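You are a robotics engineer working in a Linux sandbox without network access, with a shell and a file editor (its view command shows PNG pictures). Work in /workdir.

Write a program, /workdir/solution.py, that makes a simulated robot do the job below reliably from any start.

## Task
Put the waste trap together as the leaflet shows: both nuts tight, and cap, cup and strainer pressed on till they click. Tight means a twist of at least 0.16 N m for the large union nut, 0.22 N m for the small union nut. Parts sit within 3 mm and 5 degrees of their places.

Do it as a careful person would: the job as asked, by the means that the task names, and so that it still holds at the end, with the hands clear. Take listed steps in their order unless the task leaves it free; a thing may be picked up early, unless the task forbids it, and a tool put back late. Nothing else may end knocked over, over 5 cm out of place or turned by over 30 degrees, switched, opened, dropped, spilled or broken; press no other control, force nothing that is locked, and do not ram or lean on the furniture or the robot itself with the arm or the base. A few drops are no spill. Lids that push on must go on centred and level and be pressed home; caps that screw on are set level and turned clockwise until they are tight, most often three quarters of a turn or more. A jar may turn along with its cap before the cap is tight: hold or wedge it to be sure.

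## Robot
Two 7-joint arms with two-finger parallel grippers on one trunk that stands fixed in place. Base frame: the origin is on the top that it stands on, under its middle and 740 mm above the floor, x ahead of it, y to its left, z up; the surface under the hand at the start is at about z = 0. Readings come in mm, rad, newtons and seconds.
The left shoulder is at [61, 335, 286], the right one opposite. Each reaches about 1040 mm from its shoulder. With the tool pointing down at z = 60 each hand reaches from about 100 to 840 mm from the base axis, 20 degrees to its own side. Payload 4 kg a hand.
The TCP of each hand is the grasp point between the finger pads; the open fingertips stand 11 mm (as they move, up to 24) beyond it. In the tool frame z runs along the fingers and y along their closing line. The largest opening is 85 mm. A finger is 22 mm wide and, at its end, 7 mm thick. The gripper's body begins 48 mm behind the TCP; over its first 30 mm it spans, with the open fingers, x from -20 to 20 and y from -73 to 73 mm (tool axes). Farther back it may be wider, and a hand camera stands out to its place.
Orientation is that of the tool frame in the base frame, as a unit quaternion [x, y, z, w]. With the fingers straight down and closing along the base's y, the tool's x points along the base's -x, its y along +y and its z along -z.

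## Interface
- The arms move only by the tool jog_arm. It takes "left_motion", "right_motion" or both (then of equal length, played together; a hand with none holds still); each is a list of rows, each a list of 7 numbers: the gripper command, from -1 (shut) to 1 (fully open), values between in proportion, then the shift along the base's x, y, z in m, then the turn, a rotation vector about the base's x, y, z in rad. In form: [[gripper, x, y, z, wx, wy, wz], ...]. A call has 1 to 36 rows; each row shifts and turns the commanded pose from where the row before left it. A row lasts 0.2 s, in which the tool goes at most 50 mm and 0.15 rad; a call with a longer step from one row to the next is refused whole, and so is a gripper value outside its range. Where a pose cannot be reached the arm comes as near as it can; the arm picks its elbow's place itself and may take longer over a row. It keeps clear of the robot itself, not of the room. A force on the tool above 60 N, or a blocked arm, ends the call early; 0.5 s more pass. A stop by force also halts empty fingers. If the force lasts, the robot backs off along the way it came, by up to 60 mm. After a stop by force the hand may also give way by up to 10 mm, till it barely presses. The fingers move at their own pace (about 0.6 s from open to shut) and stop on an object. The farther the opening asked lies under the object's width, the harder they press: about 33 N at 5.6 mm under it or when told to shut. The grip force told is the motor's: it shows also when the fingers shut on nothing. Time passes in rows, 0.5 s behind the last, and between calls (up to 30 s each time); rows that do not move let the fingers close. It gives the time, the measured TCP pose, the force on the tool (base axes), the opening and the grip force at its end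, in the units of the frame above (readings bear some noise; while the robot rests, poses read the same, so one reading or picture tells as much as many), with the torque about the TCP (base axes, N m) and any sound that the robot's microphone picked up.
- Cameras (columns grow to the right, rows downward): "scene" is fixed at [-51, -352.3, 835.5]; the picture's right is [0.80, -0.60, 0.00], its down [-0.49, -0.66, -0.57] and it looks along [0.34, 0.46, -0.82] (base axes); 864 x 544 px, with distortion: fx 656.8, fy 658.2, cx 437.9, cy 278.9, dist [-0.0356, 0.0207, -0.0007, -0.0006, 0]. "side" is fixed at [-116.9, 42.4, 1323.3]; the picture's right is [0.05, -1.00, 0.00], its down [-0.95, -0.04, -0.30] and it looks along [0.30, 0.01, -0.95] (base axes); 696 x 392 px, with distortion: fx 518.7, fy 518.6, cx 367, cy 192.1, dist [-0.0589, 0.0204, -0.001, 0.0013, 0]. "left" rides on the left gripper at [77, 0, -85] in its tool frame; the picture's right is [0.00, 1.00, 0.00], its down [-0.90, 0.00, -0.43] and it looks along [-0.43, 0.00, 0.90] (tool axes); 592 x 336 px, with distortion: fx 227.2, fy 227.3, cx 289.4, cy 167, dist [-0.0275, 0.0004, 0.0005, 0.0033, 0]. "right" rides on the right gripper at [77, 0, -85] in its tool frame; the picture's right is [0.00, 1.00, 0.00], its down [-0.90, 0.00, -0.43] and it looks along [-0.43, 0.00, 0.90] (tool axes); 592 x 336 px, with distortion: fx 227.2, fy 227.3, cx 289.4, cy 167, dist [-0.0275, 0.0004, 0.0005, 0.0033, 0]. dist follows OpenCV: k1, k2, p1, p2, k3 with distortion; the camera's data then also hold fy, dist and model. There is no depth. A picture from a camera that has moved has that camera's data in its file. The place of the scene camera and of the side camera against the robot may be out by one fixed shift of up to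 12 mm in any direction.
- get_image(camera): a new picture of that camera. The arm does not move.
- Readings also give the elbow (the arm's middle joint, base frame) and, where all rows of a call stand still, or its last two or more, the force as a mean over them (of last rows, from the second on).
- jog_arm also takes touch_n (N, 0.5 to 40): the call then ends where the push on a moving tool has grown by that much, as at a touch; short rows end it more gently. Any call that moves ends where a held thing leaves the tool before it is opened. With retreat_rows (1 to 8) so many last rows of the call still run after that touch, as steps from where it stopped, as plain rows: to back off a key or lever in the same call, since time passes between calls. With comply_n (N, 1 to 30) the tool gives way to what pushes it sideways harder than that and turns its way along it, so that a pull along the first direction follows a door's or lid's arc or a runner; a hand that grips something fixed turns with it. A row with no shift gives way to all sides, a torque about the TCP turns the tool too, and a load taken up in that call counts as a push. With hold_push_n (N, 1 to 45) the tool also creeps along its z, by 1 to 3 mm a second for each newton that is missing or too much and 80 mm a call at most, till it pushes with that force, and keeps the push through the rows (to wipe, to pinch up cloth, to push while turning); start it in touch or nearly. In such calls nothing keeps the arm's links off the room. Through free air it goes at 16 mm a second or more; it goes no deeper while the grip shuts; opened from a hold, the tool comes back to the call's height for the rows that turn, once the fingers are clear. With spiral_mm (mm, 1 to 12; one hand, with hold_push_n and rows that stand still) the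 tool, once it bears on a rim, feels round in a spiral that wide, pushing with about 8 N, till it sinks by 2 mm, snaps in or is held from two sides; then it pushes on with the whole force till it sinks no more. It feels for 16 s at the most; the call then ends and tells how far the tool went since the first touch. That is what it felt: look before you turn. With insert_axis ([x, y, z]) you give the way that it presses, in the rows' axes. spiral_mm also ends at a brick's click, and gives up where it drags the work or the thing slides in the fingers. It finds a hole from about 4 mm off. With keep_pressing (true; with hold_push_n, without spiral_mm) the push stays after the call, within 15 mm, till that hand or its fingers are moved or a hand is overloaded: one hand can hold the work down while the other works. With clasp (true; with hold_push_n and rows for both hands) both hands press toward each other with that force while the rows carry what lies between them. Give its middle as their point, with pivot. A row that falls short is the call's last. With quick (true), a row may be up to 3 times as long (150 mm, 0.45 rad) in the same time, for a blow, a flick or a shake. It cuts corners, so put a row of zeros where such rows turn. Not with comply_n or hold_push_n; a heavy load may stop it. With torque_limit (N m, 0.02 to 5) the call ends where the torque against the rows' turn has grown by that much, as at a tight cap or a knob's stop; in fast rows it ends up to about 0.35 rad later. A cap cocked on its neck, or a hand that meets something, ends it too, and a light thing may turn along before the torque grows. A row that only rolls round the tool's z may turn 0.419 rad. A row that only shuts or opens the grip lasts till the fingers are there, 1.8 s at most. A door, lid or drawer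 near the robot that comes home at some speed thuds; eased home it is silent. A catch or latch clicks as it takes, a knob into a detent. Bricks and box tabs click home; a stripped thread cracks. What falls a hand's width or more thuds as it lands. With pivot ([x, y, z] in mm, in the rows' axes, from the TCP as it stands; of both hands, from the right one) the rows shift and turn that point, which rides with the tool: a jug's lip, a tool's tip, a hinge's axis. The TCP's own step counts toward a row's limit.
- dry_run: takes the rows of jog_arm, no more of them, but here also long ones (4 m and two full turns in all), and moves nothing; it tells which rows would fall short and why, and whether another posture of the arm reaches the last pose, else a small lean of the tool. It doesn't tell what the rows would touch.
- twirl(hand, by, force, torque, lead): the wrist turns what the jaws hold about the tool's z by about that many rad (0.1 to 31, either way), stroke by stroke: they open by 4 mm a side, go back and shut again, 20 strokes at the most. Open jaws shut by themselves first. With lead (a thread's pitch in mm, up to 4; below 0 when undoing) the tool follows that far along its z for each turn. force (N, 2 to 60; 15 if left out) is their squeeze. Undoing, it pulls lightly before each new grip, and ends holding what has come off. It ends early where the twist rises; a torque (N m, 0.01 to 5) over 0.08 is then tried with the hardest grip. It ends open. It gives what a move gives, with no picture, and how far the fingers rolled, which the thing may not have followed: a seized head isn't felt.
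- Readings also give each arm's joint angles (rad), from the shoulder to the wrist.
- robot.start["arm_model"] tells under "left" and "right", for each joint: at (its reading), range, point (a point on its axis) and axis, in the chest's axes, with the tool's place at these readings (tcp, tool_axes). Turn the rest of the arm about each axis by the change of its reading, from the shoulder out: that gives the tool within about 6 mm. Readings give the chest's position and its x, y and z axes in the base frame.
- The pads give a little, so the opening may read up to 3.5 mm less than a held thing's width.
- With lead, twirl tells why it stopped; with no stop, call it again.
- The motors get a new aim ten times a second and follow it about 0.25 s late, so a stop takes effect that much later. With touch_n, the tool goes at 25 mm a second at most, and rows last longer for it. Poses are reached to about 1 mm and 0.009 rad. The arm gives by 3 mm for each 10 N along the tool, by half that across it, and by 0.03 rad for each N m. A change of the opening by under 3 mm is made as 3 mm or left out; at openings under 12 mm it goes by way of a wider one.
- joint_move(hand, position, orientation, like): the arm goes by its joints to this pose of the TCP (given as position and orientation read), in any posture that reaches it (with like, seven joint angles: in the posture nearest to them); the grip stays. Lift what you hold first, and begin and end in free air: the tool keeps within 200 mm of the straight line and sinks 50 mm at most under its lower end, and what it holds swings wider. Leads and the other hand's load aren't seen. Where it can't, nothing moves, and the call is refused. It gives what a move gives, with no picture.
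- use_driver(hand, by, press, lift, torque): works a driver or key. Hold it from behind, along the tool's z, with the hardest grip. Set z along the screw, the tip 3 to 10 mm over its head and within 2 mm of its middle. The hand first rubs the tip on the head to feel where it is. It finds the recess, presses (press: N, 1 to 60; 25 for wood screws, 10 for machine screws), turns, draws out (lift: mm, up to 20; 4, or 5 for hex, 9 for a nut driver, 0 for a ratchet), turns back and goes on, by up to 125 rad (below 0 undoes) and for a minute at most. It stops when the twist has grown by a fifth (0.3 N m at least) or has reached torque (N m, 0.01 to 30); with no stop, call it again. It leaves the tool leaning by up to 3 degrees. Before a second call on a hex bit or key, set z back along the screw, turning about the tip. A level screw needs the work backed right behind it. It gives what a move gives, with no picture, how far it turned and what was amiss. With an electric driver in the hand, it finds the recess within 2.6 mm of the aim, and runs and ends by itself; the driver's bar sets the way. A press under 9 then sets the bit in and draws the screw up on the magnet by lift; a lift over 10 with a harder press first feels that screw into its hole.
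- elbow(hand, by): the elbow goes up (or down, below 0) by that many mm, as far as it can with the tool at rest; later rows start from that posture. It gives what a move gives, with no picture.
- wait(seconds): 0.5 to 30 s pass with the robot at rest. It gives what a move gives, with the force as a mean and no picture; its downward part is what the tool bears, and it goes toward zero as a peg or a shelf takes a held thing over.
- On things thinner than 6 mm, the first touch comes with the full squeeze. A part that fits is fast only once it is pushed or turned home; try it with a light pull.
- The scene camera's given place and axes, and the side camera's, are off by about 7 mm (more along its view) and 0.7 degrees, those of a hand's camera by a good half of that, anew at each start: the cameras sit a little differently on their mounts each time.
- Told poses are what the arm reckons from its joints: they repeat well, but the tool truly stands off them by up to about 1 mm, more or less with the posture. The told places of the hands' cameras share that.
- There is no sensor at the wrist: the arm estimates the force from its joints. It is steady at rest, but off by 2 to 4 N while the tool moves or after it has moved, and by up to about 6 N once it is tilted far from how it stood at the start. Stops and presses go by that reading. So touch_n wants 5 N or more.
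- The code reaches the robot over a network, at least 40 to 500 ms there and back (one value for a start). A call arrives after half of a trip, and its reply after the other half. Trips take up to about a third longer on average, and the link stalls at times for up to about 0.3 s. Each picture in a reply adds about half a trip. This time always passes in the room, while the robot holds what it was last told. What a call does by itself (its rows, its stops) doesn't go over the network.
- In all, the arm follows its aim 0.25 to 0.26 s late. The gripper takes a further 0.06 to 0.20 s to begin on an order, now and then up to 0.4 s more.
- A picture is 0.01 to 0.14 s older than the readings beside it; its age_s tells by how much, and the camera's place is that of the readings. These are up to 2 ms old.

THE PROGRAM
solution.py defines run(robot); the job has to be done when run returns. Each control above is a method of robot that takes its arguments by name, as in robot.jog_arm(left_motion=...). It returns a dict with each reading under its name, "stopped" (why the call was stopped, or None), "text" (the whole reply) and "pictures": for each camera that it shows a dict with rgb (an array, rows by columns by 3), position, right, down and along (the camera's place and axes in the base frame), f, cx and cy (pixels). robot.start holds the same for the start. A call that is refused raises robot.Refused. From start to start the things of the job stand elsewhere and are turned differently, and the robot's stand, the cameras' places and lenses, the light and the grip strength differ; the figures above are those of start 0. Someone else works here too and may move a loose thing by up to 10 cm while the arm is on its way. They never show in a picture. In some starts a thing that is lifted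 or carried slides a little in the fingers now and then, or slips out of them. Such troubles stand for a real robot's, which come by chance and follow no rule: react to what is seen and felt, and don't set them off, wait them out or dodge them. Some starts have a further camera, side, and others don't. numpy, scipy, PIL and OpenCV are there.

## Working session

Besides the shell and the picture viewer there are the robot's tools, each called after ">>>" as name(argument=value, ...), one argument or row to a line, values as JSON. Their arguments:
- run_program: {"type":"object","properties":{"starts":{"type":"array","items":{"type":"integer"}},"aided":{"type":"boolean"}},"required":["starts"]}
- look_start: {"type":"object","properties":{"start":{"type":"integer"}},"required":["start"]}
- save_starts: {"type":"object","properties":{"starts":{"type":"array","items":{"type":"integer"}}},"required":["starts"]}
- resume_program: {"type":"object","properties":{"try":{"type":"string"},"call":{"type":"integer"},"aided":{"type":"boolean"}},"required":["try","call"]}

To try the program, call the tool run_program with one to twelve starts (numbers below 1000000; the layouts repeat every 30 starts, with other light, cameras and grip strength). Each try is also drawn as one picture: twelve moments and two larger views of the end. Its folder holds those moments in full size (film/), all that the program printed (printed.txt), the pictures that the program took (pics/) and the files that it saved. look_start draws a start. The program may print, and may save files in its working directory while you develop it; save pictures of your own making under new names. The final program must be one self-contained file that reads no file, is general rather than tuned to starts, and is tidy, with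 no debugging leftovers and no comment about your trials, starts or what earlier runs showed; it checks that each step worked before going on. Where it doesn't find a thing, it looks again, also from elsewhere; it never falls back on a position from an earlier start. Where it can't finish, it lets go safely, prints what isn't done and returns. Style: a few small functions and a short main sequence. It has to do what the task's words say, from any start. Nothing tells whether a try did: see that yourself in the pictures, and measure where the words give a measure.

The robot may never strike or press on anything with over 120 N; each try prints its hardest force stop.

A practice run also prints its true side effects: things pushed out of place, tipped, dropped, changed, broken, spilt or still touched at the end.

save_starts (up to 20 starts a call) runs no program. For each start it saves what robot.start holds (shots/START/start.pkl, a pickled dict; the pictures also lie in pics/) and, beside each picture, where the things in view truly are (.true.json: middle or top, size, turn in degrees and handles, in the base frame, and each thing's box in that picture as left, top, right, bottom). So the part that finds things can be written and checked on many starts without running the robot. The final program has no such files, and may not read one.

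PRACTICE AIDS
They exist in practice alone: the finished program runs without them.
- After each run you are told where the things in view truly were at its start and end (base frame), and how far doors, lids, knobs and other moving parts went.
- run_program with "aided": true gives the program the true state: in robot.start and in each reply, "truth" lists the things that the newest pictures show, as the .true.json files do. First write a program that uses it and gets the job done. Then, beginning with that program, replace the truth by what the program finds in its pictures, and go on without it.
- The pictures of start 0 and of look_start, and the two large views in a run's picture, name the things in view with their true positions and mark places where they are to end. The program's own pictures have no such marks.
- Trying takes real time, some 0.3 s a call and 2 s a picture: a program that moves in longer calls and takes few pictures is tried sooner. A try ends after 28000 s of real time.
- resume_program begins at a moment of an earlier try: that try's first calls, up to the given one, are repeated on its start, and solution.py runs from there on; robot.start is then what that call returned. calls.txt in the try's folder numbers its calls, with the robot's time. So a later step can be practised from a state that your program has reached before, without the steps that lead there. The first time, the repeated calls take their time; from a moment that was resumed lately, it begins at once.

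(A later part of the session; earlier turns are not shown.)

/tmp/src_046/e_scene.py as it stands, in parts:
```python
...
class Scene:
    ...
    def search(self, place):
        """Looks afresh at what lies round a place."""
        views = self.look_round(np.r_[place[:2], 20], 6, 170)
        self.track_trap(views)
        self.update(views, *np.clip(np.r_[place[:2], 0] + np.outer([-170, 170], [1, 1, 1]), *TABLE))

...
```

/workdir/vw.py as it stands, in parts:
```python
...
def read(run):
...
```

>>> run_program(
  starts=[120,134,135,136,138,139,141,142,143,144,146,148],
  aided=true,
)

```text
start 120: the program ran to its end; ended at 878 s after 339 calls; force stops 0; side effects: none; picture: runs/046_start120/film.png
truly, at the start (base frame, mm): bottle trap middle [276.0, 46.0, 61.0], turned 95.0 degrees; tail pipe middle [408.0, 142.0, 51.0], turned 115.0 degrees; hose tail middle [438.0, 7.0, 39.0], turned -130.0 degrees; large sealing ring middle [290.0, 240.0, 13.0], turned -90.0 degrees; small sealing ring middle [402.0, -148.0, 13.0], turned -175.0 degrees; sink gasket middle [255.0, 315.0, 19.0], turned -90.0 degrees; large union nut middle [215.0, 240.0, 22.0], turned -90.0 degrees; small union nut middle [167.0, -90.0, 22.0], turned -18.0 degrees; blanking cap middle [251.0, -172.0, 17.0], turned 20.0 degrees; waste cup middle [401.0, 358.0, 32.0], turned 136.0 degrees; sink strainer middle [318.0, -174.0, 27.0], turned -174.0 degrees; waste trap leaflet middle [565.0, 80.0, 133.0], turned -90.0 degrees; green work board middle [295.0, 80.0, 12.0], turned -90.0 degrees
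truly, at the end (base frame, mm): bottle trap middle [276.0, 46.0, 61.0], turned 95.0 degrees; tail pipe middle [281.0, 2.0, 131.0], turned 118.0 degrees; hose tail middle [272.0, 101.0, 127.0], turned -116.0 degrees; large sealing ring middle [281.0, 1.0, 118.0], turned -103.0 degrees; small sealing ring middle [272.0, 101.0, 117.0], turned 40.0 degrees; sink gasket middle [281.0, 1.0, 203.0], turned -104.0 degrees; large union nut middle [281.0, 1.0, 113.0], turned -105.0 degrees; small union nut middle [272.0, 101.0, 112.0], turned 32.0 degrees; blanking cap middle [272.0, 101.0, 160.0], turned 51.0 degrees; waste cup middle [281.0, 1.0, 179.0], turned 76.0 degrees; sink strainer middle [281.0, 1.0, 209.0], turned -144.0 degrees; tea towel middle [499.0, 754.0, 19.0], its own corners [[497.0, 874.0, 1.0], [452.0, 782.0, 1.0], [536.0, 627.0, 1.0], [449.0, 702.0, 21.0]], 20% lying open
not done: []
sim 878.3 real 2256 cpu 153 views 96

start 134: the program ran to its end; ended at 815 s after 345 calls; force stops 0; side effects: none; picture: runs/046_start134/film.png
truly, at the start (base frame, mm): bottle trap middle [322.0, -1.0, 61.0], turned 176.0 degrees; tail pipe middle [465.0, -9.0, 51.0], turned -105.0 degrees; hose tail middle [469.0, 49.0, 47.0], turned 147.0 degrees; large sealing ring middle [313.0, 135.0, 13.0], turned 38.0 degrees; small sealing ring middle [365.0, -185.0, 13.0], turned -128.0 degrees; sink gasket middle [305.0, 265.0, 19.0], turned -90.0 degrees; large union nut middle [221.0, 228.0, 22.0], turned -81.0 degrees; small union nut middle [282.0, -174.0, 22.0], turned -79.0 degrees; blanking cap middle [345.0, -263.0, 9.0], turned 178.0 degrees; waste cup middle [384.0, 285.0, 32.0], turned -172.0 degrees; sink strainer middle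 [425.0, -267.0, 23.0], turned -113.0 degrees; waste trap leaflet middle [615.0, 30.0, 133.0], turned -90.0 degrees; green work board middle [345.0, 30.0, 12.0], turned -90.0 degrees
truly, at the end (base frame, mm): bottle trap middle [322.0, 0.0, 61.0], turned 176.0 degrees; tail pipe middle [367.0, -3.0, 131.0], turned -89.0 degrees; hose tail middle [268.0, 5.0, 127.0], turned 161.0 degrees; large sealing ring middle [367.0, -3.0, 118.0], turned 23.0 degrees; small sealing ring middle [268.0, 5.0, 117.0], turned -79.0 degrees; sink gasket middle [367.0, -3.0, 203.0], turned -104.0 degrees; large union nut middle [367.0, -3.0, 113.0], turned -109.0 degrees; small union nut middle [268.0, 5.0, 112.0], turned -90.0 degrees; blanking cap middle [268.0, 5.0, 160.0], turned 177.0 degrees; waste cup middle [367.0, -3.0, 179.0], turned 143.0 degrees; sink strainer middle [367.0, -3.0, 209.0], turned -37.0 degrees; tea towel middle [549.0, 704.0, 19.0], its own corners [[548.0, 824.0, 1.0], [502.0, 732.0, 1.0], [586.0, 577.0, 1.0], [499.0, 652.0, 21.0]], 20% lying open
not done: []
sim 815.4 real 2141 cpu 157 views 96

start 135: the program ran to its end; ended at 694 s after 262 calls; force stops 0; side effects: none; picture: runs/046_start135/film.png
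truly, at the start (base frame, mm): bottle trap middle [249.0, -25.0, 61.0], turned 50.0 degrees; tail pipe middle [401.0, 109.0, 51.0], turned 86.0 degrees; hose tail middle [405.0, -206.0, 47.0], turned -125.0 degrees; large sealing ring middle [265.0, 134.0, 13.0], turned -94.0 degrees; small sealing ring middle [290.0, -180.0, 13.0], turned -90.0 degrees; sink gasket middle [255.0, 215.0, 19.0], turned -90.0 degrees; large union nut middle [161.0, 184.0, 21.0], turned -54.0 degrees; small union nut middle [326.0, -238.0, 22.0], turned 69.0 degrees; blanking cap middle [216.0, -230.0, 17.0], turned 102.0 degrees; waste cup middle [421.0, 203.0, 32.0], turned 101.0 degrees; sink strainer middle [386.0, -319.0, 23.0], turned -169.0 degrees; waste trap leaflet middle [565.0, -20.0, 133.0], turned -90.0 degrees; green work board middle [295.0, -20.0, 12.0], turned -90.0 degrees
truly, at the end (base frame, mm): bottle trap middle [249.0, -25.0, 61.0], turned 50.0 degrees; tail pipe middle [221.0, -60.0, 131.0], turned 85.0 degrees; hose tail middle [286.0, 16.0, 127.0], turned -80.0 degrees; large sealing ring middle [270.0, 136.0, 13.0], turned -96.0 degrees; small sealing ring middle [291.0, -178.0, 23.0], turned -152.0 degrees; sink gasket middle [286.0, 341.0, 3.0], turned 149.0 degrees; large union nut middle [257.0, 145.0, 27.0], turned -151.0 degrees; small union nut middle [314.0, -246.0, 22.0], turned 71.0 degrees; blanking cap middle [216.0, -230.0, 17.0], turned 102.0 degrees; waste cup middle [421.0, 203.0, 32.0], turned 101.0 degrees; sink strainer middle [386.0, -319.0, 23.0], turned -169.0 degrees; tea towel middle [499.0, 654.0, 19.0], its own corners [[498.0, 774.0, 1.0], [452.0, 682.0, 1.0], [536.0, 527.0, 1.0], [449.0, 602.0, 21.0]], 20% lying open
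small sealing ring: it slipped out of the fingers
not done: ['red', 'blue', 'lnut', 'snut', 'cap', 'cup', 'gasket', 'strainer']
sim 693.5 real 1765 cpu 233 views 76

start 136: the program ran to its end; ended at 809 s after 335 calls; force stops 0; side effects: none; picture: runs/046_start136/film.png
truly, at the start (base frame, mm): bottle trap middle [389.0, -24.0, 61.0], turned 2.0 degrees; tail pipe middle [415.0, 190.0, 51.0], turned -90.0 degrees; hose tail middle [491.0, -146.0, 39.0], turned -45.0 degrees; large sealing ring middle [262.0, 174.0, 13.0], turned 136.0 degrees; small sealing ring middle [463.0, -223.0, 13.0], turned 8.0 degrees; sink gasket middle [305.0, 265.0, 19.0], turned -90.0 degrees; large union nut middle [349.0, 109.0, 22.0], turned -41.0 degrees; small union nut middle [265.0, -130.0, 22.0], turned -90.0 degrees; blanking cap middle [285.0, -188.0, 17.0], turned -101.0 degrees; waste cup middle [471.0, 271.0, 32.0], turned 167.0 degrees; sink strainer middle [395.0, -262.0, 24.0], turned -17.0 degrees; waste trap leaflet middle [615.0, 42.0, 133.0], turned -90.0 degrees; green work board middle [345.0, 30.0, 12.0], turned -90.0 degrees
truly, at the end (base frame, mm): bottle trap middle [389.0, -25.0, 61.0], turned 1.0 degrees; tail pipe middle [344.0, -26.0, 131.0], turned -89.0 degrees; hose tail middle [444.0, -24.0, 127.0], turned -38.0 degrees; large sealing ring middle [344.0, -26.0, 118.0], turned 113.0 degrees; small sealing ring middle [444.0, -24.0, 117.0], turned 7.0 degrees; sink gasket middle [344.0, -27.0, 203.0], turned -103.0 degrees; large union nut middle [344.0, -26.0, 113.0], turned -56.0 degrees; small union nut middle [444.0, -24.0, 112.0], turned -69.0 degrees; blanking cap middle [444.0, -24.0, 160.0],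 turned -71.0 degrees; waste cup middle [344.0, -26.0, 179.0], turned 122.0 degrees; sink strainer middle [344.0, -26.0, 209.0], turned 146.0 degrees; tea towel middle [549.0, 704.0, 19.0], its own corners [[548.0, 824.0, 1.0], [502.0, 732.0, 1.0], [586.0, 577.0, 1.0], [499.0, 652.0, 21.0]], 20% lying open
sink strainer: it slipped out of the fingers
not done: []
sim 809.1 real 2129 cpu 166 views 101

start 138: the program ran to its end; ended at 799 s after 322 calls; force stops 0; side effects: none; picture: runs/046_start138/film.png
truly, at the start (base frame, mm): bottle trap middle [346.0, 130.0, 61.0], turned -90.0 degrees; tail pipe middle [452.0, 237.0, 51.0], turned -72.0 degrees; hose tail middle [466.0, -67.0, 47.0], turned 42.0 degrees; large sealing ring middle [378.0, 366.0, 13.0], turned 60.0 degrees; small sealing ring middle [321.0, -159.0, 9.0], turned 103.0 degrees; sink gasket middle [305.0, 365.0, 19.0], turned -90.0 degrees; large union nut middle [241.0, 22.0, 22.0], turned 180.0 degrees; small union nut middle [235.0, -63.0, 22.0], turned 19.0 degrees; blanking cap middle [324.0, -112.0, 17.0], turned 100.0 degrees; waste cup middle [469.0, 376.0, 32.0], turned -96.0 degrees; sink strainer middle [429.0, -139.0, 27.0], turned 44.0 degrees; green work board middle [345.0, 130.0, 12.0], turned -90.0 degrees; waste trap leaflet middle [615.0, 130.0, 133.0], turned -90.0 degrees
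truly, at the end (base frame, mm): bottle trap middle [346.0, 130.0, 61.0], turned -90.0 degrees; tail pipe middle [345.0, 175.0, 131.0], turned -73.0 degrees; hose tail middle [346.0, 75.0, 127.0], turned 71.0 degrees; large sealing ring middle [345.0, 175.0, 118.0], turned 40.0 degrees; small sealing ring middle [346.0, 75.0, 117.0], turned 93.0 degrees; sink gasket middle [345.0, 175.0, 203.0], turned -109.0 degrees; large union nut middle [345.0, 175.0, 113.0], turned -148.0 degrees; small union nut middle [345.0, 75.0, 112.0], turned 38.0 degrees; blanking cap middle [345.0, 75.0, 160.0], turned 113.0 degrees; waste cup middle [345.0, 175.0, 179.0], turned -126.0 degrees; sink strainer middle [345.0, 175.0, 209.0], turned 73.0 degrees; tea towel middle [549.0, 804.0, 19.0], its own corners [[547.0, 924.0, 1.0], [502.0, 832.0, 1.0], [586.0, 677.0, 1.0], [499.0, 752.0, 21.0]], 20% lying open
not done: []
sim 799.3 real 2144 cpu 146 views 91

start 139: the program ran to its end; ended at 974 s after 339 calls; force stops 0; side effects: none; picture: runs/046_start139/film.png
truly, at the start (base frame, mm): bottle trap middle [349.0, -44.0, 61.0], turned -89.0 degrees; tail pipe middle [401.0, 160.0, 51.0], turned 7.0 degrees; hose tail middle [474.0, -29.0, 47.0], turned -130.0 degrees; large sealing ring middle [340.0, 116.0, 13.0], turned -89.0 degrees; small sealing ring middle [338.0, -223.0, 13.0], turned -44.0 degrees; sink gasket middle [304.0, 190.0, 19.0], turned -89.0 degrees; large union nut middle [265.0, 115.0, 22.0], turned -89.0 degrees; small union nut middle [223.0, -186.0, 22.0], turned 104.0 degrees; blanking cap middle [480.0, -303.0, 17.0], turned -157.0 degrees; waste cup middle [447.0, 235.0, 32.0], turned -34.0 degrees; sink strainer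 middle [327.0, -299.0, 27.0], turned 172.0 degrees; waste trap leaflet middle [615.0, -20.0, 133.0], turned -90.0 degrees; green work board middle [348.0, -44.0, 12.0], turned -89.0 degrees
truly, at the end (base frame, mm): bottle trap middle [349.0, -44.0, 61.0], turned -89.0 degrees; tail pipe middle [347.0, 0.0, 131.0], turned 8.0 degrees; hose tail middle [349.0, -99.0, 127.0], turned -134.0 degrees; large sealing ring middle [347.0, 0.0, 118.0], turned -104.0 degrees; small sealing ring middle [349.0, -99.0, 117.0], turned -41.0 degrees; sink gasket middle [347.0, 1.0, 203.0], turned -107.0 degrees; large union nut middle [347.0, 1.0, 113.0], turned -104.0 degrees; small union nut middle [349.0, -99.0, 112.0], turned 110.0 degrees; blanking cap middle [349.0, -99.0, 160.0], turned 125.0 degrees; waste cup middle [347.0, 1.0, 179.0], turned -66.0 degrees; sink strainer middle [347.0, 1.0, 209.0], turned -173.0 degrees; tea towel middle [549.0, 654.0, 19.0], its own corners [[548.0, 774.0, 1.0], [502.0, 682.0, 1.0], [586.0, 527.0, 1.0], [499.0, 602.0, 21.0]], 20% lying open
blanking cap: it does not go on
not done: []
sim 974.0 real 2406 cpu 160 views 95

start 141: the program ran to its end; ended at 882 s after 340 calls; force stops 0; side effects: none; picture: runs/046_start141/film.png
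truly, at the start (base frame, mm): bottle trap middle [361.0, 48.0, 61.0], turned 86.0 degrees; tail pipe middle [393.0, -105.0, 51.0], turned 80.0 degrees; hose tail middle [467.0, 9.0, 47.0], turned -129.0 degrees; large sealing ring middle [295.0, 193.0, 13.0], turned -8.0 degrees; small sealing ring middle [380.0, -269.0, 5.0], turned 93.0 degrees; sink gasket middle [301.0, 268.0, 19.0], turned -89.0 degrees; large union nut middle [202.0, 227.0, 20.0], turned -125.0 degrees; small union nut middle [257.0, -107.0, 22.0], turned -135.0 degrees; blanking cap middle [245.0, -181.0, 17.0], turned -30.0 degrees; waste cup middle [420.0, 302.0, 32.0], turned 101.0 degrees; sink strainer middle [390.0, -199.0, 27.0], turned -171.0 degrees; green work board middle [345.0, 34.0, 12.0], turned -89.0 degrees; waste trap leaflet middle [616.0, 28.0, 133.0], turned -90.0 degrees
truly, at the end (base frame, mm): bottle trap middle [362.0, 48.0, 61.0], turned 85.0 degrees; tail pipe middle [359.0, 3.0, 131.0], turned 92.0 degrees; hose tail middle [367.0, 103.0, 127.0], turned -117.0 degrees; large sealing ring middle [358.0, 3.0, 118.0], turned -20.0 degrees; small sealing ring middle [367.0, 103.0, 117.0], turned 101.0 degrees; sink gasket middle [359.0, 3.0, 203.0], turned -107.0 degrees; large union nut middle [359.0, 3.0, 113.0], turned -159.0 degrees; small union nut middle [368.0, 103.0, 112.0], turned -100.0 degrees; blanking cap middle [368.0, 103.0, 160.0], turned -1.0 degrees; waste cup middle [359.0, 3.0, 179.0], turned 56.0 degrees; sink strainer middle [359.0, 3.0, 209.0], turned -141.0 degrees; tea towel middle [549.0, 704.0, 19.0], its own corners [[548.0, 824.0, 1.0], [502.0, 732.0, 1.0], [586.0, 577.0, 1.0], [499.0, 652.0, 21.0]], 20% lying open
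large sealing ring: it is nowhere to be seen
not done: []
sim 882.1 real 2261 cpu 190 views 105

start 142: the program ran to its end; ended at 902 s after 345 calls; force stops 0; side effects: none; picture: runs/046_start142/film.png
truly, at the start (base frame, mm): bottle trap middle [339.0, 45.0, 61.0], turned -89.0 degrees; tail pipe middle [443.0, 83.0, 51.0], turned 96.0 degrees; hose tail middle [417.0, -147.0, 47.0], turned 57.0 degrees; large sealing ring middle [358.0, 184.0, 13.0], turned 105.0 degrees; small sealing ring middle [246.0, -79.0, 13.0], turned 7.0 degrees; sink gasket middle [293.0, 279.0, 19.0], turned -89.0 degrees; large union nut middle [255.0, 203.0, 22.0], turned -89.0 degrees; small union nut middle [234.0, -158.0, 22.0], turned 28.0 degrees; blanking cap middle [472.0, -236.0, 13.0], turned 108.0 degrees; waste cup middle [396.0, 304.0, 32.0], turned 79.0 degrees; sink strainer middle [381.0, -244.0, 24.0], turned 24.0 degrees; waste trap leaflet middle [611.0, 14.0, 133.0], turned -90.0 degrees; green work board middle [338.0, 45.0, 12.0], turned -89.0 degrees
truly, at the end (base frame, mm): bottle trap middle [339.0, 46.0, 61.0], turned -89.0 degrees; tail pipe middle [337.0, 90.0, 131.0], turned 111.0 degrees; hose tail middle [340.0, -9.0, 127.0], turned 87.0 degrees; large sealing ring middle [338.0, 90.0, 117.0], turned 66.0 degrees; small sealing ring middle [339.0, -8.0, 117.0], turned 20.0 degrees; sink gasket middle [337.0, 91.0, 203.0], turned -106.0 degrees; large union nut middle [337.0, 91.0, 112.0], turned -150.0 degrees; small union nut middle [340.0, -9.0, 112.0], turned 31.0 degrees; blanking cap middle [340.0, -9.0, 160.0], turned 172.0 degrees; waste cup middle [337.0, 91.0, 179.0], turned 93.0 degrees; sink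 strainer middle [337.0, 91.0, 209.0], turned 131.0 degrees; tea towel middle [549.0, 704.0, 19.0], its own corners [[548.0, 824.0, 1.0], [502.0, 732.0, 1.0], [586.0, 577.0, 1.0], [499.0, 652.0, 21.0]], 20% lying open
large union nut: it does not lie as it was seen
not done: []
sim 901.4 real 2330 cpu 180 views 101

start 143: the program ran to its end; ended at 858 s after 338 calls; force stops 0; side effects: none; picture: runs/046_start143/film.png
truly, at the start (base frame, mm): bottle trap middle [296.0, 80.0, 61.0], turned -90.0 degrees; tail pipe middle [457.0, 204.0, 40.0], turned -45.0 degrees; hose tail middle [441.0, -82.0, 39.0], turned 107.0 degrees; large sealing ring middle [335.0, 338.0, 13.0], turned 83.0 degrees; small sealing ring middle [388.0, -141.0, 13.0], turned -177.0 degrees; sink gasket middle [255.0, 315.0, 19.0], turned -90.0 degrees; large union nut middle [215.0, 240.0, 22.0], turned -90.0 degrees; small union nut middle [187.0, -71.0, 22.0], turned -30.0 degrees; blanking cap middle [287.0, -189.0, 17.0], turned -118.0 degrees; waste cup middle [414.0, 311.0, 32.0], turned 78.0 degrees; sink strainer middle [370.0, -218.0, 23.0], turned 19.0 degrees; waste trap leaflet middle [565.0, 80.0, 133.0], turned -90.0 degrees; green work board middle [295.0, 80.0, 12.0], turned -90.0 degrees
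truly, at the end (base frame, mm): bottle trap middle [296.0, 80.0, 61.0], turned -90.0 degrees; tail pipe middle [295.0, 125.0, 131.0], turned -52.0 degrees; hose tail middle [295.0, 25.0, 127.0], turned 135.0 degrees; large sealing ring middle [295.0, 126.0, 118.0], turned 62.0 degrees; small sealing ring middle [294.0, 26.0, 117.0], turned 180.0 degrees; sink gasket middle [295.0, 125.0, 203.0], turned -91.0 degrees; large union nut middle [295.0, 125.0, 113.0], turned -105.0 degrees; small union nut middle [295.0, 25.0, 112.0], turned -19.0 degrees; blanking cap middle [295.0, 25.0, 160.0], turned -103.0 degrees; waste cup middle [295.0, 125.0, 179.0], turned 33.0 degrees; sink strainer middle [295.0, 125.0, 209.0], turned 111.0 degrees; tea towel middle [499.0, 754.0, 19.0], its own corners [[497.0, 874.0, 1.0], [452.0, 782.0, 1.0], [536.0, 627.0, 1.0], [449.0, 702.0, 21.0]], 20% lying open
small union nut: it does not lie as it was seen
not done: []
sim 857.5 real 2171 cpu 176 views 100

start 144: the program ran to its end; ended at 982 s after 340 calls; force stops 0; side effects: none; picture: runs/046_start144/film.png
truly, at the start (base frame, mm): bottle trap middle [222.0, 91.0, 61.0], turned -146.0 degrees; tail pipe middle [415.0, 209.0, 51.0], turned 59.0 degrees; hose tail middle [439.0, 158.0, 39.0], turned -119.0 degrees; large sealing ring middle [290.0, 240.0, 13.0], turned -90.0 degrees; small sealing ring middle [377.0, -176.0, 13.0], turned 160.0 degrees; sink gasket middle [255.0, 315.0, 19.0], turned -90.0 degrees; large union nut middle [215.0, 240.0, 22.0], turned -90.0 degrees; small union nut middle [436.0, -180.0, 19.0], turned -88.0 degrees; blanking cap middle [281.0, -218.0, 9.0], turned -25.0 degrees; waste cup middle [382.0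, 358.0, 32.0], turned 168.0 degrees; sink strainer middle [224.0, -133.0, 27.0], turned 107.0 degrees; waste trap leaflet middle [565.0, 80.0, 133.0], turned -90.0 degrees; green work board middle [295.0, 80.0, 12.0], turned -90.0 degrees
truly, at the end (base frame, mm): bottle trap middle [221.0, 88.0, 61.0], turned -145.0 degrees; tail pipe middle [257.0, 114.0, 131.0], turned 78.0 degrees; hose tail middle [176.0, 57.0, 127.0], turned -75.0 degrees; large sealing ring middle [257.0, 114.0, 118.0], turned -91.0 degrees; small sealing ring middle [176.0, 58.0, 117.0], turned 172.0 degrees; sink gasket middle [257.0, 115.0, 203.0], turned -88.0 degrees; large union nut middle [257.0, 115.0, 113.0], turned -102.0 degrees; small union nut middle [175.0, 57.0, 112.0], turned -54.0 degrees; blanking cap middle [175.0, 57.0, 160.0], turned -26.0 degrees; waste cup middle [257.0, 115.0, 179.0], turned 108.0 degrees; sink strainer middle [257.0, 115.0, 209.0], turned 123.0 degrees; tea towel middle [499.0, 754.0, 19.0], its own corners [[497.0, 874.0, 1.0], [452.0, 782.0, 1.0], [536.0, 627.0, 1.0], [449.0, 702.0, 21.0]], 20% lying open
small sealing ring: the fingers did not close on it
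not done: []
sim 981.9 real 2383 cpu 175 views 99

start 146: the program ran to its end; ended at 790 s after 317 calls; force stops 0; side effects: none; picture: runs/046_start146/film.png
truly, at the start (base frame, mm): bottle trap middle [194.0, 81.0, 61.0], turned -136.0 degrees; tail pipe middle [370.0, 268.0, 51.0], turned 8.0 degrees; hose tail middle [409.0, 11.0, 47.0], turned 72.0 degrees; large sealing ring middle [290.0, 240.0, 13.0], turned -90.0 degrees; small sealing ring middle [398.0, -219.0, 5.0], turned -81.0 degrees; sink gasket middle [255.0, 315.0, 19.0], turned -90.0 degrees; large union nut middle [215.0, 240.0, 22.0], turned -90.0 degrees; small union nut middle [233.0, -151.0, 22.0], turned 128.0 degrees; blanking cap middle [435.0, -169.0, 13.0], turned 169.0 degrees; waste cup middle [382.0, 339.0, 32.0], turned -60.0 degrees; sink strainer middle [355.0, -155.0, 27.0], turned -90.0 degrees; waste trap leaflet middle [565.0, 80.0, 133.0], turned -90.0 degrees; green work board middle [295.0, 80.0, 12.0], turned -90.0 degrees
truly, at the end (base frame, mm): bottle trap middle [194.0, 82.0, 61.0], turned -136.0 degrees; tail pipe middle [226.0, 113.0, 131.0], turned 7.0 degrees; hose tail middle [154.0, 44.0, 127.0], turned 43.0 degrees; large sealing ring middle [225.0, 113.0, 118.0], turned -82.0 degrees; small sealing ring middle [153.0, 44.0, 117.0], turned -115.0 degrees; sink gasket middle [226.0, 113.0, 203.0], turned -90.0 degrees; large union nut middle [225.0, 113.0, 113.0], turned -85.0 degrees; small union nut middle [153.0, 44.0, 112.0], turned 103.0 degrees; blanking cap middle [153.0, 44.0, 160.0], turned -173.0 degrees; waste cup middle [225.0, 113.0, 179.0], turned -12.0 degrees; sink strainer middle [225.0, 113.0,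 209.0], turned -45.0 degrees; tea towel middle [499.0, 754.0, 19.0], its own corners [[497.0, 874.0, 1.0], [452.0, 782.0, 1.0], [536.0, 627.0, 1.0], [449.0, 702.0, 21.0]], 20% lying open
not done: []
sim 789.7 real 2087 cpu 156 views 90

start 148: the program ran to its end; ended at 938 s after 330 calls; force stops 0; side effects: none; picture: runs/046_start148/film.png
truly, at the start (base frame, mm): bottle trap middle [382.0, 109.0, 61.0], turned 3.0 degrees; tail pipe middle [463.0, 220.0, 51.0], turned 100.0 degrees; hose tail middle [430.0, 6.0, 47.0], turned -119.0 degrees; large sealing ring middle [285.0, -30.0, 13.0], turned 28.0 degrees; small sealing ring middle [404.0, -159.0, 13.0], turned -15.0 degrees; sink gasket middle [305.0, 315.0, 19.0], turned -90.0 degrees; large union nut middle [223.0, 270.0, 22.0], turned 100.0 degrees; small union nut middle [366.0, -47.0, 22.0], turned 92.0 degrees; blanking cap middle [352.0, -217.0, 9.0], turned -19.0 degrees; waste cup middle [399.0, 390.0, 26.0], turned 163.0 degrees; sink strainer middle [484.0, -144.0, 25.0], turned -4.0 degrees; waste trap leaflet middle [615.0, 80.0, 133.0], turned -90.0 degrees; green work board middle [345.0, 80.0, 12.0], turned -90.0 degrees
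truly, at the end (base frame, mm): bottle trap middle [382.0, 108.0, 61.0], turned 1.0 degrees; tail pipe middle [337.0, 106.0, 131.0], turned 98.0 degrees; hose tail middle [437.0, 108.0, 127.0], turned -121.0 degrees; large sealing ring middle [337.0, 106.0, 118.0], turned 28.0 degrees; small sealing ring middle [437.0, 108.0, 117.0], turned 16.0 degrees; sink gasket middle [337.0, 106.0, 203.0], turned -91.0 degrees; large union nut middle [337.0, 106.0, 113.0], turned 84.0 degrees; small union nut middle [437.0, 108.0, 112.0], turned 96.0 degrees; blanking cap middle [437.0, 108.0, 160.0], turned 12.0 degrees; waste cup middle [337.0, 106.0, 179.0], turned 70.0 degrees; sink strainer middle [337.0, 106.0, 209.0], turned 59.0 degrees; tea towel middle [550.0, 754.0, 19.0], its own corners [[548.0, 874.0, 1.0], [502.0, 782.0, 1.0], [587.0, 627.0, 1.0], [499.0, 702.0, 21.0]], 20% lying open
not done: []
sim 938.0 real 2268 cpu 157 views 95
```

```bash
cd /workdir; ./lg 046_start135 0 130 600 | grep -E "find_parts|! " | cut -c1-700; ./sm 046_start135 red 70 170
```

```text
 109.1 < find_parts {red:<[ 289.7 -179. 12.5] t0.0>, pipe:<[402. 111. 50.5] t0.0>, blue:<[264.2 135.8 9. ] t1.7>, snut:<[ 326.2 -236.8 21.5] t0.0>, strainer:<[ 386.7 -318. 21.5] t13.3>, gasket:<[254.7 217.7 18.5] t0.0>, cap:<[ 216.2 -228.9 17. ] t0.0>, cup:<[421.4 205.1 32. ] t0.0>, hose:<[ 405.9 -204.5 47. ] t0.0>, lnut:<[160.4 185.8 18.3] t17.0>}
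 227.6 < offset (196.41, -105.00, 0.00)
 227.6 < plan_grasp G(left [ 288.7 -165.2 38.3] slant 37 open 21 span 5 h 4 cost 8.3 [-0.81 0.99 1.41 -0.74 1.06 2.29])
 241.8 view 34 ([290.0, -180.0, 13.0], 0)
 246.2 < plan_grasp G(left [ 289.3 -164.8 38.3] slant 37 open 21 span 5 h 4 cost 6.9 [-0.81 0.99 1.41 -0.74 1.06 2.29])
 261.2 . l [ 299.3 -125.7 231.5] f [2.7 2. 0.8] mz -0.02 w 0.0 23.4 ['heard: thud', 'row 7: the held thing left the tool; SYNC']
 261.2 ! line_up it slipped out of the fingers
 268.2 > search [ 299.3 -125.7 231.5] [call 103]
 270.9 view 37 ([291.0, -178.0, 23.0], 90)
 295.2 < find_parts {red:<[ 290.6 -177.5 21.9] t89.3>, snut:<[ 326.4 -238.2 21.5] t0.0>, cap:<[ 214.8 -229.6 17. ] t0.0>}
 295.2 < offset (195.06, -95.64, 1.56)
 295.2 < plan_grasp G(left [ 326.4 -238.2 40.6] slant 0 open 58 span 41.6 h 19 cost 1.2 [-1.14 1.02 1.07 0. 1.05 -0.87])
 324.5 < plan_grasp G(left [ 326. -236.5 40.6] slant 0 open 58 span 41.6 h 19 cost 1.2 [-1.14 1.02 1.08 -0. 1.05 0.96])
 335.3 < plan_parking ([ 314. -246. 40.1], [-0.5 -0.9 0. -0.9 0.5 0. 0. 0. -1. ], <[ 314. -246. 21.5] t0.0>)
 342.6 < offset (195.06, -95.64, 1.56)
 342.6 < plan_grasp G(left [ 314. -246. 40.6] slant 0 open 58 span 41.6 h 19 cost 1.1 [-1.16 1.03 1.06 0. 1.06 0.94])
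 351.1 < plan_grasp G(left [ 313.5 -244.4 40.6] slant 0 open 58 span 41.6 h 19 cost 1.2 [-1.16 1.02 1.07 -0. 1.05 -1.42])
 361.8 < plan_parking ([ 314. -246. 40.9], [ 1. 0.3 0. 0.3 -1. 0. 0. 0. -1. ], <[ 314. -246. 21.5] t0.0>)
 368.9 < offset (195.06, -95.64, 1.56)
 368.9 < plan_grasp G(left [ 314. -246. 40.6] slant 0 open 58 span 41.6 h 19 cost 1.2 [-1.16 1.03 1.06 0. 1.06 -1.42])
 376.1 < plan_grasp G(left [ 313.8 -244.4 40.6] slant 0 open 58 span 41.6 h 19 cost 1.3 [-1.16 1.02 1.06 0. 1.05 -1.42])
 387.9 < plan_parking ([ 314. -246. 41.5], [ 1. 0.3 0. 0.3 -1. 0. 0. 0. -1. ], <[ 314. -246. 21.5] t0.0>)
 395.1 < offset (195.06, -95.64, 1.56)
 395.1 < plan_grasp G(left [ 314. -246. 40.6] slant 0 open 58 span 41.6 h 19 cost 1.2 [-1.16 1.03 1.06 0. 1.06 -1.42])
 404.9 < plan_grasp G(left [ 314.6 -245.4 40.6] slant 0 open 58 span 41.6 h 19 cost 1.2 [-1.16 1.03 1.06 -0. 1.06 1.46])
 415.5 < plan_parking ([ 314. -246. 39.8], [-0.9 -0.5 0. -0.5 0.9 0. 0. 0. -1. ], <[ 314. -246. 21.5] t0.0>)
 422.9 < offset (195.06, -95.64, 1.56)
 422.9 < plan_grasp G(left [ 314. -246. 40.6] slant 0 open 58 span 41.6 h 19 cost 1.2 [-1.16 1.03 1.06 0. 1.06 1.46])
 432.6 < plan_grasp G(left [ 313.8 -244.7 40.6] slant 0 open 58 span 41.6 h 19 cost 1.2 [-1.16 1.02 1.06 0. 1.06 -1.16])
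 443.4 < plan_parking ([ 314. -246. 39.9], [ 1. -0. 0. -0. -1. 0. 0. 0. -1.], <[ 314. -246. 21.5] t0.0>)
```

View /workdir/runs/046_start135/film.png

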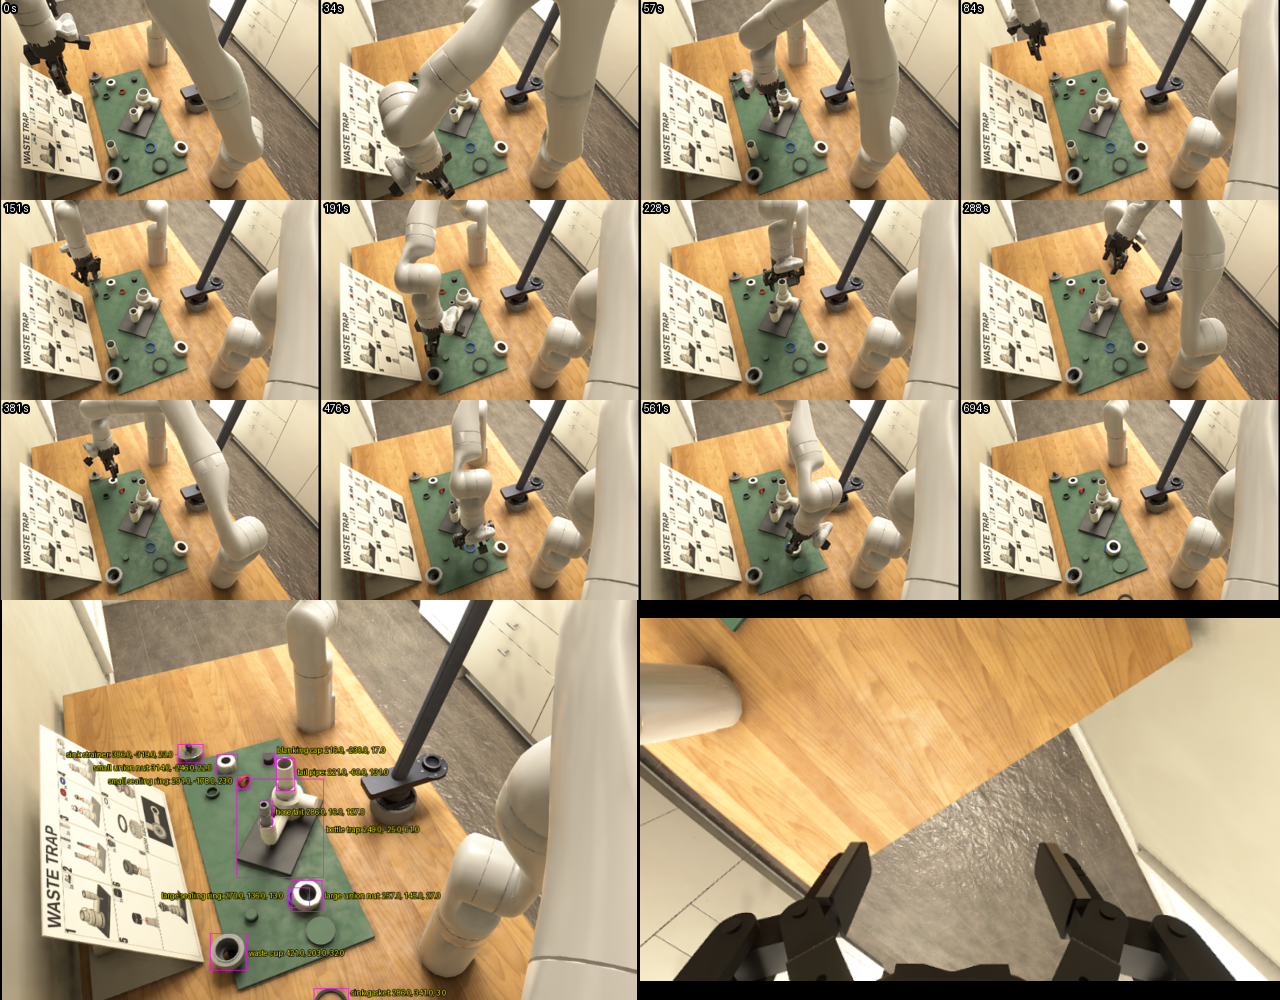

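```bash
cd /workdir && ./lg 046_start141 0 130 700 | grep -E "find_parts" | cut -c1-600; ./sm 046_start141 blue 12 400; echo; ./lgp 046_start142 lnut 32 130 | grep -vE "^ *[0-9.]+ \. " ; echo; ./lgp 046_start143 snut 32 130| grep -vE "^ *[0-9.]+ \. "
```

```text
 96.3 < find_parts {snut:<[ 256.5 -107.4 21.5] t0.0>, lnut:<[201.7 227.4 19.5] t13.8>, gasket:<[299.7 267.8 18.5] t0.0>, pipe:<[ 392.6 -105.4 50.5] t0.0>, strainer:<[ 390.3 -199.6 27. ] t0.0>, cap:<[ 243.8 -181.9 17. ] t0.0>, red:<[ 380.1 -269. 4.5] t0.0>, cup:<[419.1 302.1 32. ] t0.0>, hose:<[466.4 9.6 47. ] t0.0>}
 269.4 > inspect blue [call 114]
 271.8 view 41 ([295.0, 193.0, 13.0], 0)
 280.0 > survey [-29.5 71.8 54.7] [call 120]
 325.0 < find_parts {blue:<[294.1 192.6 12.5] t0.0>, snut:<[ 256. -107.5 21.5] t0.0>, lnut:<[201.3 227.3 18.8] t13.7>, strainer:<[ 390.3 -199.6 27. ] t0.0>, gasket:<[299.5 267.6 18.5] t0.0>, cup:<[419.1 302. 32. ] t0.0>, cap:<[ 244. -182.6 17. ] t0.0>}
 325.0 < offset (200.09, -105.00, 0.00)
 325.0 < plan_grasp G(right [279.9 200.8 36.7] slant 0 open 24 span 8.2 h 4 cost 2.6 [1.18 0.92 1.33 0. 0.9 0.13])
 362.8 < plan_grasp G(right [281. 201.3 36.7] slant 0 open 24 span 8.2 h 4 cost 2.4 [1.18 0.92 1.33 0. 0.9 0.13])
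 376.6 view 59 ([319.0, 7.0, 200.0], 2)
 378.7 > hook_on blue [call 157]
 389.6 > inspect blue [call 164]
 391.7 view 60 ([359.0, 3.0, 118.0], 0)
 404.8 < offset (0.43, 0.56, 0.03)

 360.0 > install lnut [call 153]
 360.0 < offset (140.81, -91.50, 0.00)
 360.0 < engaged False
 360.0 > advance lnut True [call 153]
 360.0 > pick_up lnut [call 153]
 360.0 < plan_grasp G(right [254.8 202.5 38.7] slant 0 open 69 span 52.8 h 19 cost 3.2 [ 1.22 0.9 1.36 0. 0.88 -0.61])
 376.7 view 51 ([301.0, 180.0, 22.0], 0) T[338.2, 90. , 0. ] -89.0
 379.0 view 52 ([301.0, 180.0, 22.0], 0) T[338.2, 90. , 0. ] -89.0
 379.0 > confirm lnut [call 159]
 379.0 refine v[51, 52] solids 1 <[261.1 199.2 22. ] t1.4> d[ 6.3 -3.3 0.5] rot[ 0.3 1.4 -0.1] q 0.07 
 379.0 refine v[51, 52] solids 1 <[268. 204.5 37.5] t79.5> d[ 1.5 -0.5 -0.4] rot[ 1.2 1.1 -4.2] q 0.11 
 379.0 refine v[51, 52] solids 1 <[268.1 205.9 37.8] t99.9> d[ 1.6 0.9 -0. ] rot[ 1.8 1.6 -5.5] q 0.13 
 379.0 refine v[51, 52] solids 1 <[238.2 211.9 36.2] t57.7> d[-0.2 -0.4 -0.1] rot[-0. 0. -0.1] q 0.30 
 379.0 refine v[51, 52] solids 1 <[238.2 211.8 36.1] t122.3> d[-0.3 -0.5 -0.2] rot[-0.1 0. -0.1] q 0.32 
 379.0 refine v[51, 52] solids 1 <[261.8 194.8 26.3] t8.2> d[ 0.2 -0.7 0.1] rot[-1.6 -1.9 0.2] q 0.09 
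 379.0 refine v[51, 52] solids 1 <[264.3 193.7 26.9] t176.7> d[ 2.7 -1.8 0.7] rot[ 3.9 1.2 -0.1] q 0.07 
 379.0 refine v[51, 52] solids 1 <[259.3 198.3 20.9] t166.6> d[-1.8 -0.9 -1.1] rot[-10.3 -10.3 0.1] q 0.08 
 379.0 < agreement 0.08
 379.0 ! confirm it does not lie as it was seen
 379.0 ! pick_up it does not lie as it was seen
 379.0 ! advance it does not lie as it was seen
 379.0 > recover lnut [call 159]
 382.8 > search [254.8 202.5 21.5] [call 161]
 384.9 view 53 ([301.0, 180.0, 22.0], 0) T[338.2, 90. , 0. ] -89.0

 452.8 > install snut [call 177]
 452.8 < offset (145.31, -91.00, 0.00)
 452.8 < engaged False
 452.8 > advance snut True [call 177]
 452.8 > pick_up snut [call 177]
 452.8 < plan_grasp G(right [186.3 -67.6 40.1] slant 15 open 58 span 41.6 h 19 cost 3.3 [ 1.17 0.63 2.1 -0.06 0.68 -0.09])
 458.1 view 57 ([220.0, -132.0, 22.0], 0) T[295., 125., 0.] -90.0
 462.8 view 58 ([222.0, -135.0, 22.0], 0) T[295., 125., 0.] -90.0
 462.8 > confirm snut [call 181]
 462.8 refine v[57, 58] solids 1 <[182.6 -72.4 24.3] t6.3> d[-2.8 -1.4 2.8] rot[ 0.5 6.3 -0.1] q 0.07 
 462.8 refine v[57, 58] solids 1 <[183.6 -76.8 28.2] t116.6> d[-0.9 -1.9 -1.4] rot[-0.1 -0.2 -0.1] q 0.24 
 462.8 refine v[57, 58] solids 1 <[184.8 -74.3 30.6] t63.5> d[0.3 0.6 1. ] rot[-0. -0.3 -0.1] q 0.21 
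 462.8 refine v[57, 58] solids 1 <[177.7 -79.6 30.4] t88.8> d[-0.3 -0.8 -1. ] rot[-0. 0.1 -0.3] q 0.24 
 462.8 refine v[57, 58] solids 1 <[177.7 -79.7 30.2] t91.2> d[-0.3 -0.9 -1.1] rot[-0. 0.1 -0.3] q 0.27 
 462.8 refine v[57, 58] solids 1 <[184.9 -68.6 30.9] t63.8> d[-0.6 -0.1 -0.5] rot[-0.5 -1.1 -1.1] q 0.22 
 462.8 refine v[57, 58] solids 1 <[184.5 -67. 30. ] t116.2> d[-1. 1.4 -1.5] rot[-0.5 -1.1 -1. ] q 0.23 
 462.8 refine v[57, 58] solids 1 <[180.1 -76.2 26.9] t176.1> d[-2.5 -3.8 2.5] rot[-0.9 -2.4 0.1] q 0.07 
 462.8 < agreement 0.09
 462.8 ! confirm it does not lie as it was seen
 462.8 ! pick_up it does not lie as it was seen
 462.8 ! advance it does not lie as it was seen
 462.8 > recover snut [call 181]
 466.2 > search [185.4 -71. 21.5] [call 183]
 467.8 view 59 ([222.0, -135.0, 22.0], 0) T[295., 125., 0.] -90.0
 472.1 view 60 ([222.0, -135.0, 22.0], 0) T[295., 125., 0.] -90.0
```

```bash
cd /workdir && ./lgp 046_start144 red 36 130 | grep -v "refine" ; echo; ./lgp 046_start139 cap 52 170| sed -n '26,52p'
```

```text
 232.3 > install red [call 86]
 232.3 < offset (310.53, -105.00, 0.00)
 232.3 < engaged False
 232.3 > advance red True [call 86]
 232.3 > pick_up red [call 86]
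 232.3 < plan_grasp G(left [ 371.1 -162.6 38.3] slant 37 open 21 span 5 h 4 cost 8.8 [-0.69 1.01 1.37 -0.79 1.01 2.18])
 240.4 . r [ 329.6 -609.8 310.4] f [2.1 1.2 0. ] mz 0.13 w 85.1 0.1 
 243.0 . r [ 329.6 -610. 309.9] f [ 0.6 -0.1 -1.1] mz 0.05 w 85.1 0.0 
 250.2 . l [ 427.5 -145.9 82.5] f [-0.5 0.7 -1.1] mz 0.12 w 85.1 0.0 
 250.2 view 34 ([377.0, -176.0, 13.0], 0) T[258.7, 117. , 0. ] -146.0
 256.7 . l [ 406.4 -157.6 82.5] f [ 0.1 1.2 -1.4] mz -0.03 w 85.1 0.0 
 256.7 view 35 ([377.0, -176.0, 13.0], 0) T[258.7, 117. , 0. ] -146.0
 256.7 > confirm red [call 92]
 256.7 < agreement 0.69
 256.7 < plan_grasp G(left [ 370.9 -164.8 38.3] slant 37 open 21 span 5 h 4 cost 7.1 [-1.33 0.92 1.61 1.04 0.74 -2.17])
 261.1 . l [ 338. -164.5 82.2] f [ 0.3 1.3 -3.9] mz -0.13 w 21.3 0.0 
 261.1 view 36 ([377.0, -176.0, 13.0], 0) T[258.7, 117. , 0. ] -146.0
 261.1 > confirm red [call 94]
 261.1 < agreement 0.69
 264.9 . l [ 371.2 -165.2 37.8] f [ 2.6 0.8 -3.2] mz -0.08 w 21.3 0.1 
 266.1 . l [ 371. -165.2 38. ] f [ 2.7 0.8 -3.3] mz -0.08 w 0.0 29.3 
 266.1 ! pick_up the fingers did not close on it
 266.1 ! advance the fingers did not close on it
 266.1 > recover red [call 96]
 267.4 . l [ 371. -165.2 37.9] f [ 2.5 0.8 -3.4] mz -0.08 w 10.1 0.2 
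 268.6 . l [ 353. -164.9 62.3] f [ 1.6 0.9 -2.5] mz -0.14 w 10.1 0.0 
 268.6 > search [ 377. -177.5 12.5] [call 98]
 272.3 . l [ 346.8 -229.6 189.6] f [ 0.4 0.4 -0.5] mz 0.08 w 85.1 0.1 
 272.3 view 37 ([299.0, -122.0, 13.0], 0) T[258.7, 117. , 0. ] -146.0
 277.1 . l [ 394.7 -208.2 190.1] f [ 1. -0.6 -1.6] mz 0.09 w 85.1 0.0 
 277.1 view 38 ([299.0, -122.0, 13.0], 0) T[258.7, 117. , 0. ] -146.0

 662.4 < agreement 0.63
 666.6 . l [ 478.3 -296.7 37. ] f [ 0.6 -0.7 -0.1] mz 0.05 w 41.5 0.0 
 668.2 . l [ 478.3 -296.6 36.8] f [ 0.6 -0.8 -0.1] mz 0.04 w 25.5 29.9 
 670.4 . l [ 477.6 -296.9 62.6] f [-0.5 -1.2 -2.5] mz 0.09 w 25.5 29.5 
 670.4 > put_on cap [call 210]
 670.4 > line_up cap [-0.5 -0.9 -0.1 -0.8 0.5 -0.2 0.3 0. -1. ] [call 210]
 674.1 . l [362.1 -71.6 223. ] f [ 1.3 -2.5 -0.8] mz -0.03 w 25.5 29.9 
 674.1 view 65 ([360.0, -77.0, 203.0], 1) T[347.2, 1. , 0. ] -89.0
 674.1 refine v[65] solids 1 <[358.6 -76. 203.3] t0.2> d[-1.3 -0.3 0.1] rot[-0.1 0.1 -0. ] q 0.43 
 674.1 refine v[65] solids 1 <[357.6 -77.4 206.8] t7.5> d[-2.3 -1.8 3.7] rot[ 6.2 -3.6 0. ] q 0.53 
 674.1 > track_trap [call 212]
 674.1 refine v[65] solids 13 <[345.7 1.8 0. ] t0.0> d[-0.4 -0.2 0. ] rot[0. 0. 0.2] q 0.55 
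 674.1 > track_top hose [call 212]
 674.1 refine v[65] solids 1 <[347.4 -98.2 127. ] t0.0> d[-0. -0. 0.] rot[0. 0. 0.] q 0.51 
 677.2 . l [366.1 -69.9 219.3] f [-0.5 -0.9 0. ] mz -0.03 w 25.5 29.7 
 677.2 view 66 ([362.0, -77.0, 201.0], 7) T[347.2, 1. , 0. ] -89.0
 677.2 refine v[66] solids 1 <[360.3 -77. 204.5] t0.6> d[-0.1 0.3 0.3] rot[-0.5 0.3 0. ] q 0.38 
 677.2 refine v[66] solids 1 <[359.7 -77.6 207.5] t3.7> d[-0.8 -0.3 3.2] rot[ 3.1 -1.8 -0. ] q 0.47 
 677.2 > track_trap [call 214]
 677.2 refine v[66] solids 13 <[345.7 2.4 0. ] t0.0> d[0. 0.6 0. ] rot[0. 0. 0.1] q 0.59 
 677.2 > track_top hose [call 214]
 677.2 refine v[66] solids 1 <[347.6 -97.4 127. ] t0.0> d[-0. 0.2 0. ] rot[0. 0. 0.] q 0.79 
 679.5 . l [354.1 -88.8 214.9] f [-0.2 -0.4 -0.9] mz 0.14 w 25.5 29.8 
 679.5 > lower cap [call 215]
 682.3 . l [354.6 -89. 183.4] f [-0.8 -1.1 -0.2] mz -0.09 w 25.5 30.3 ["row 9: TOUCH"]
 685.1 . l [353.9 -90. 180.4] f [-1.9 -2.4 2. ] mz 0.01 w 25.5 29.7 ["row 9: TOUCH"]
 702.7 . l [354.3 -89.1 178.9] f [-4. -6.1 7.5] mz -0.08 w 25.5 29.9 ['the left tool went since the first touch: [0.7, 0.7, -0.5]']
```

```bash
cd /workdir && cat > t27.py <<'EOF'
import sys,glob,re,numpy as np
from collections import defaultdict
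R=defaultdict(list)
for d in sorted(glob.glob(f'runs/{sys.argv[1]}_*')):
    L=open(d+'/log.txt').read().split('\n'); part=None; inl=False
    for i,l in enumerate(L):
        m=re.search(r'> line_up (\w+)',l)
        if m: part=m.group(1); inl=True
        elif re.search(r'> (lower|hook_on|recover)',l): inl=False
        m=re.search(r'view (\d+) \(\[(.*?)\], (\d+)\)',l)
        if inl and m and 'refine' in L[i+2]:
            t=np.array(eval(m.group(2))); f=[]
            for k in (1,2):
                g=re.search(r'<\[(.*?)\] t([\d.]+)> .* q ([\d.]+)',L[i+k]); f.append((np.array(g.group(1).split(),float)-t,float(g.group(2)),float(g.group(3))))
            R[part].append((d[-3:],m.group(1),int(m.group(3)),f))
for p,r in R.items():
    q=np.array([[x[3][0][2],x[3][1][2]] for x in r]); z=np.array([[x[3][0][0][2],x[3][1][0][2]] for x in r])
    print(p,len(r),'q',q.mean(0).round(2),q.min(0),'z',z.mean(0).round(1),z.std(0).round(1))
    for s,n,t,f in r:
        if f[1][2]>f[0][2]+0.06 or abs(f[0][0]).max()>3: print('   ',s,n,'true tilt',t,*[f'{e.round(1)} t{tt} q{qq} |' for e,tt,qq in f])
EOF
python t27.py 046
```

```text
hose 12 q [0.34 0.36] [0.24 0.2 ] z [0.8 1.9] [0.6 1. ]
    138 23 true tilt 0 [1.6 0.6 1.4] t0.7 q0.28 | [2.4 0.5 2.9] t2.4 q0.35 |
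pipe 12 q [0.5  0.51] [0.39 0.41] z [0.8 1.3] [0.7 0.8]
red 11 q [0.52 0.52] [0.29 0.29] z [-0.6 -0.6] [0.4 0.4]
blue 12 q [0.52 0.55] [0.45 0.47] z [-0.   1.2] [0.8 0.6]
    138 44 true tilt 5 [-0.3  0.5 -0.6] t3.3 q0.48 | [0.5 0.6 1.9] t6.8 q0.58 |
lnut 11 q [0.46 0.49] [0.39 0.45] z [1.2 2.2] [0.7 0.5]
    142 62 true tilt 0 [ 0.4 -0.7  0.8] t1.1 q0.39 | [0.4 0.4 3.1] t0.8 q0.46 |
snut 11 q [0.45 0.49] [0.43 0.43] z [0.5 1.5] [0.7 1.1]
    142 69 true tilt 0 [-0.1 -1.5  0.6] t0.9 q0.46 | [ 0.9 -1.6  2.4] t1.6 q0.53 |
cap 13 q [0.53 0.57] [0.38 0.47] z [0.2 0.2] [1.  2.2]
    120 71 true tilt 0 [-0.3  1.5 -0.1] t0.8 q0.4 | [ 0.4  2.9 -2. ] t4.5 q0.47 |
    139 65 true tilt 1 [-1.4  1.   0.3] t0.2 q0.43 | [-2.4 -0.4  3.8] t7.5 q0.53 |
    139 66 true tilt 7 [-1.7  0.   3.5] t0.6 q0.38 | [-2.3 -0.6  6.5] t3.7 q0.47 |
    148 68 true tilt 0 [-1.7 -0.3  0.2] t0.8 q0.52 | [-2.4  0.8 -0.8] t4.5 q0.62 |
cup 11 q [0.45 0.46] [0.38 0.39] z [0.8 0.5] [0.9 0.3]
    146 72 true tilt 2 [-0.7 -0.5  3.4] t2.4 q0.38 | [-0.1 -1.   0.2] t1.4 q0.52 |
gasket 11 q [0.51 0.53] [0.44 0.46] z [0.3 1. ] [0.4 0.4]
strainer 11 q [0.52 0.52] [0.41 0.42] z [0.3 0.5] [0.5 1.5]
```

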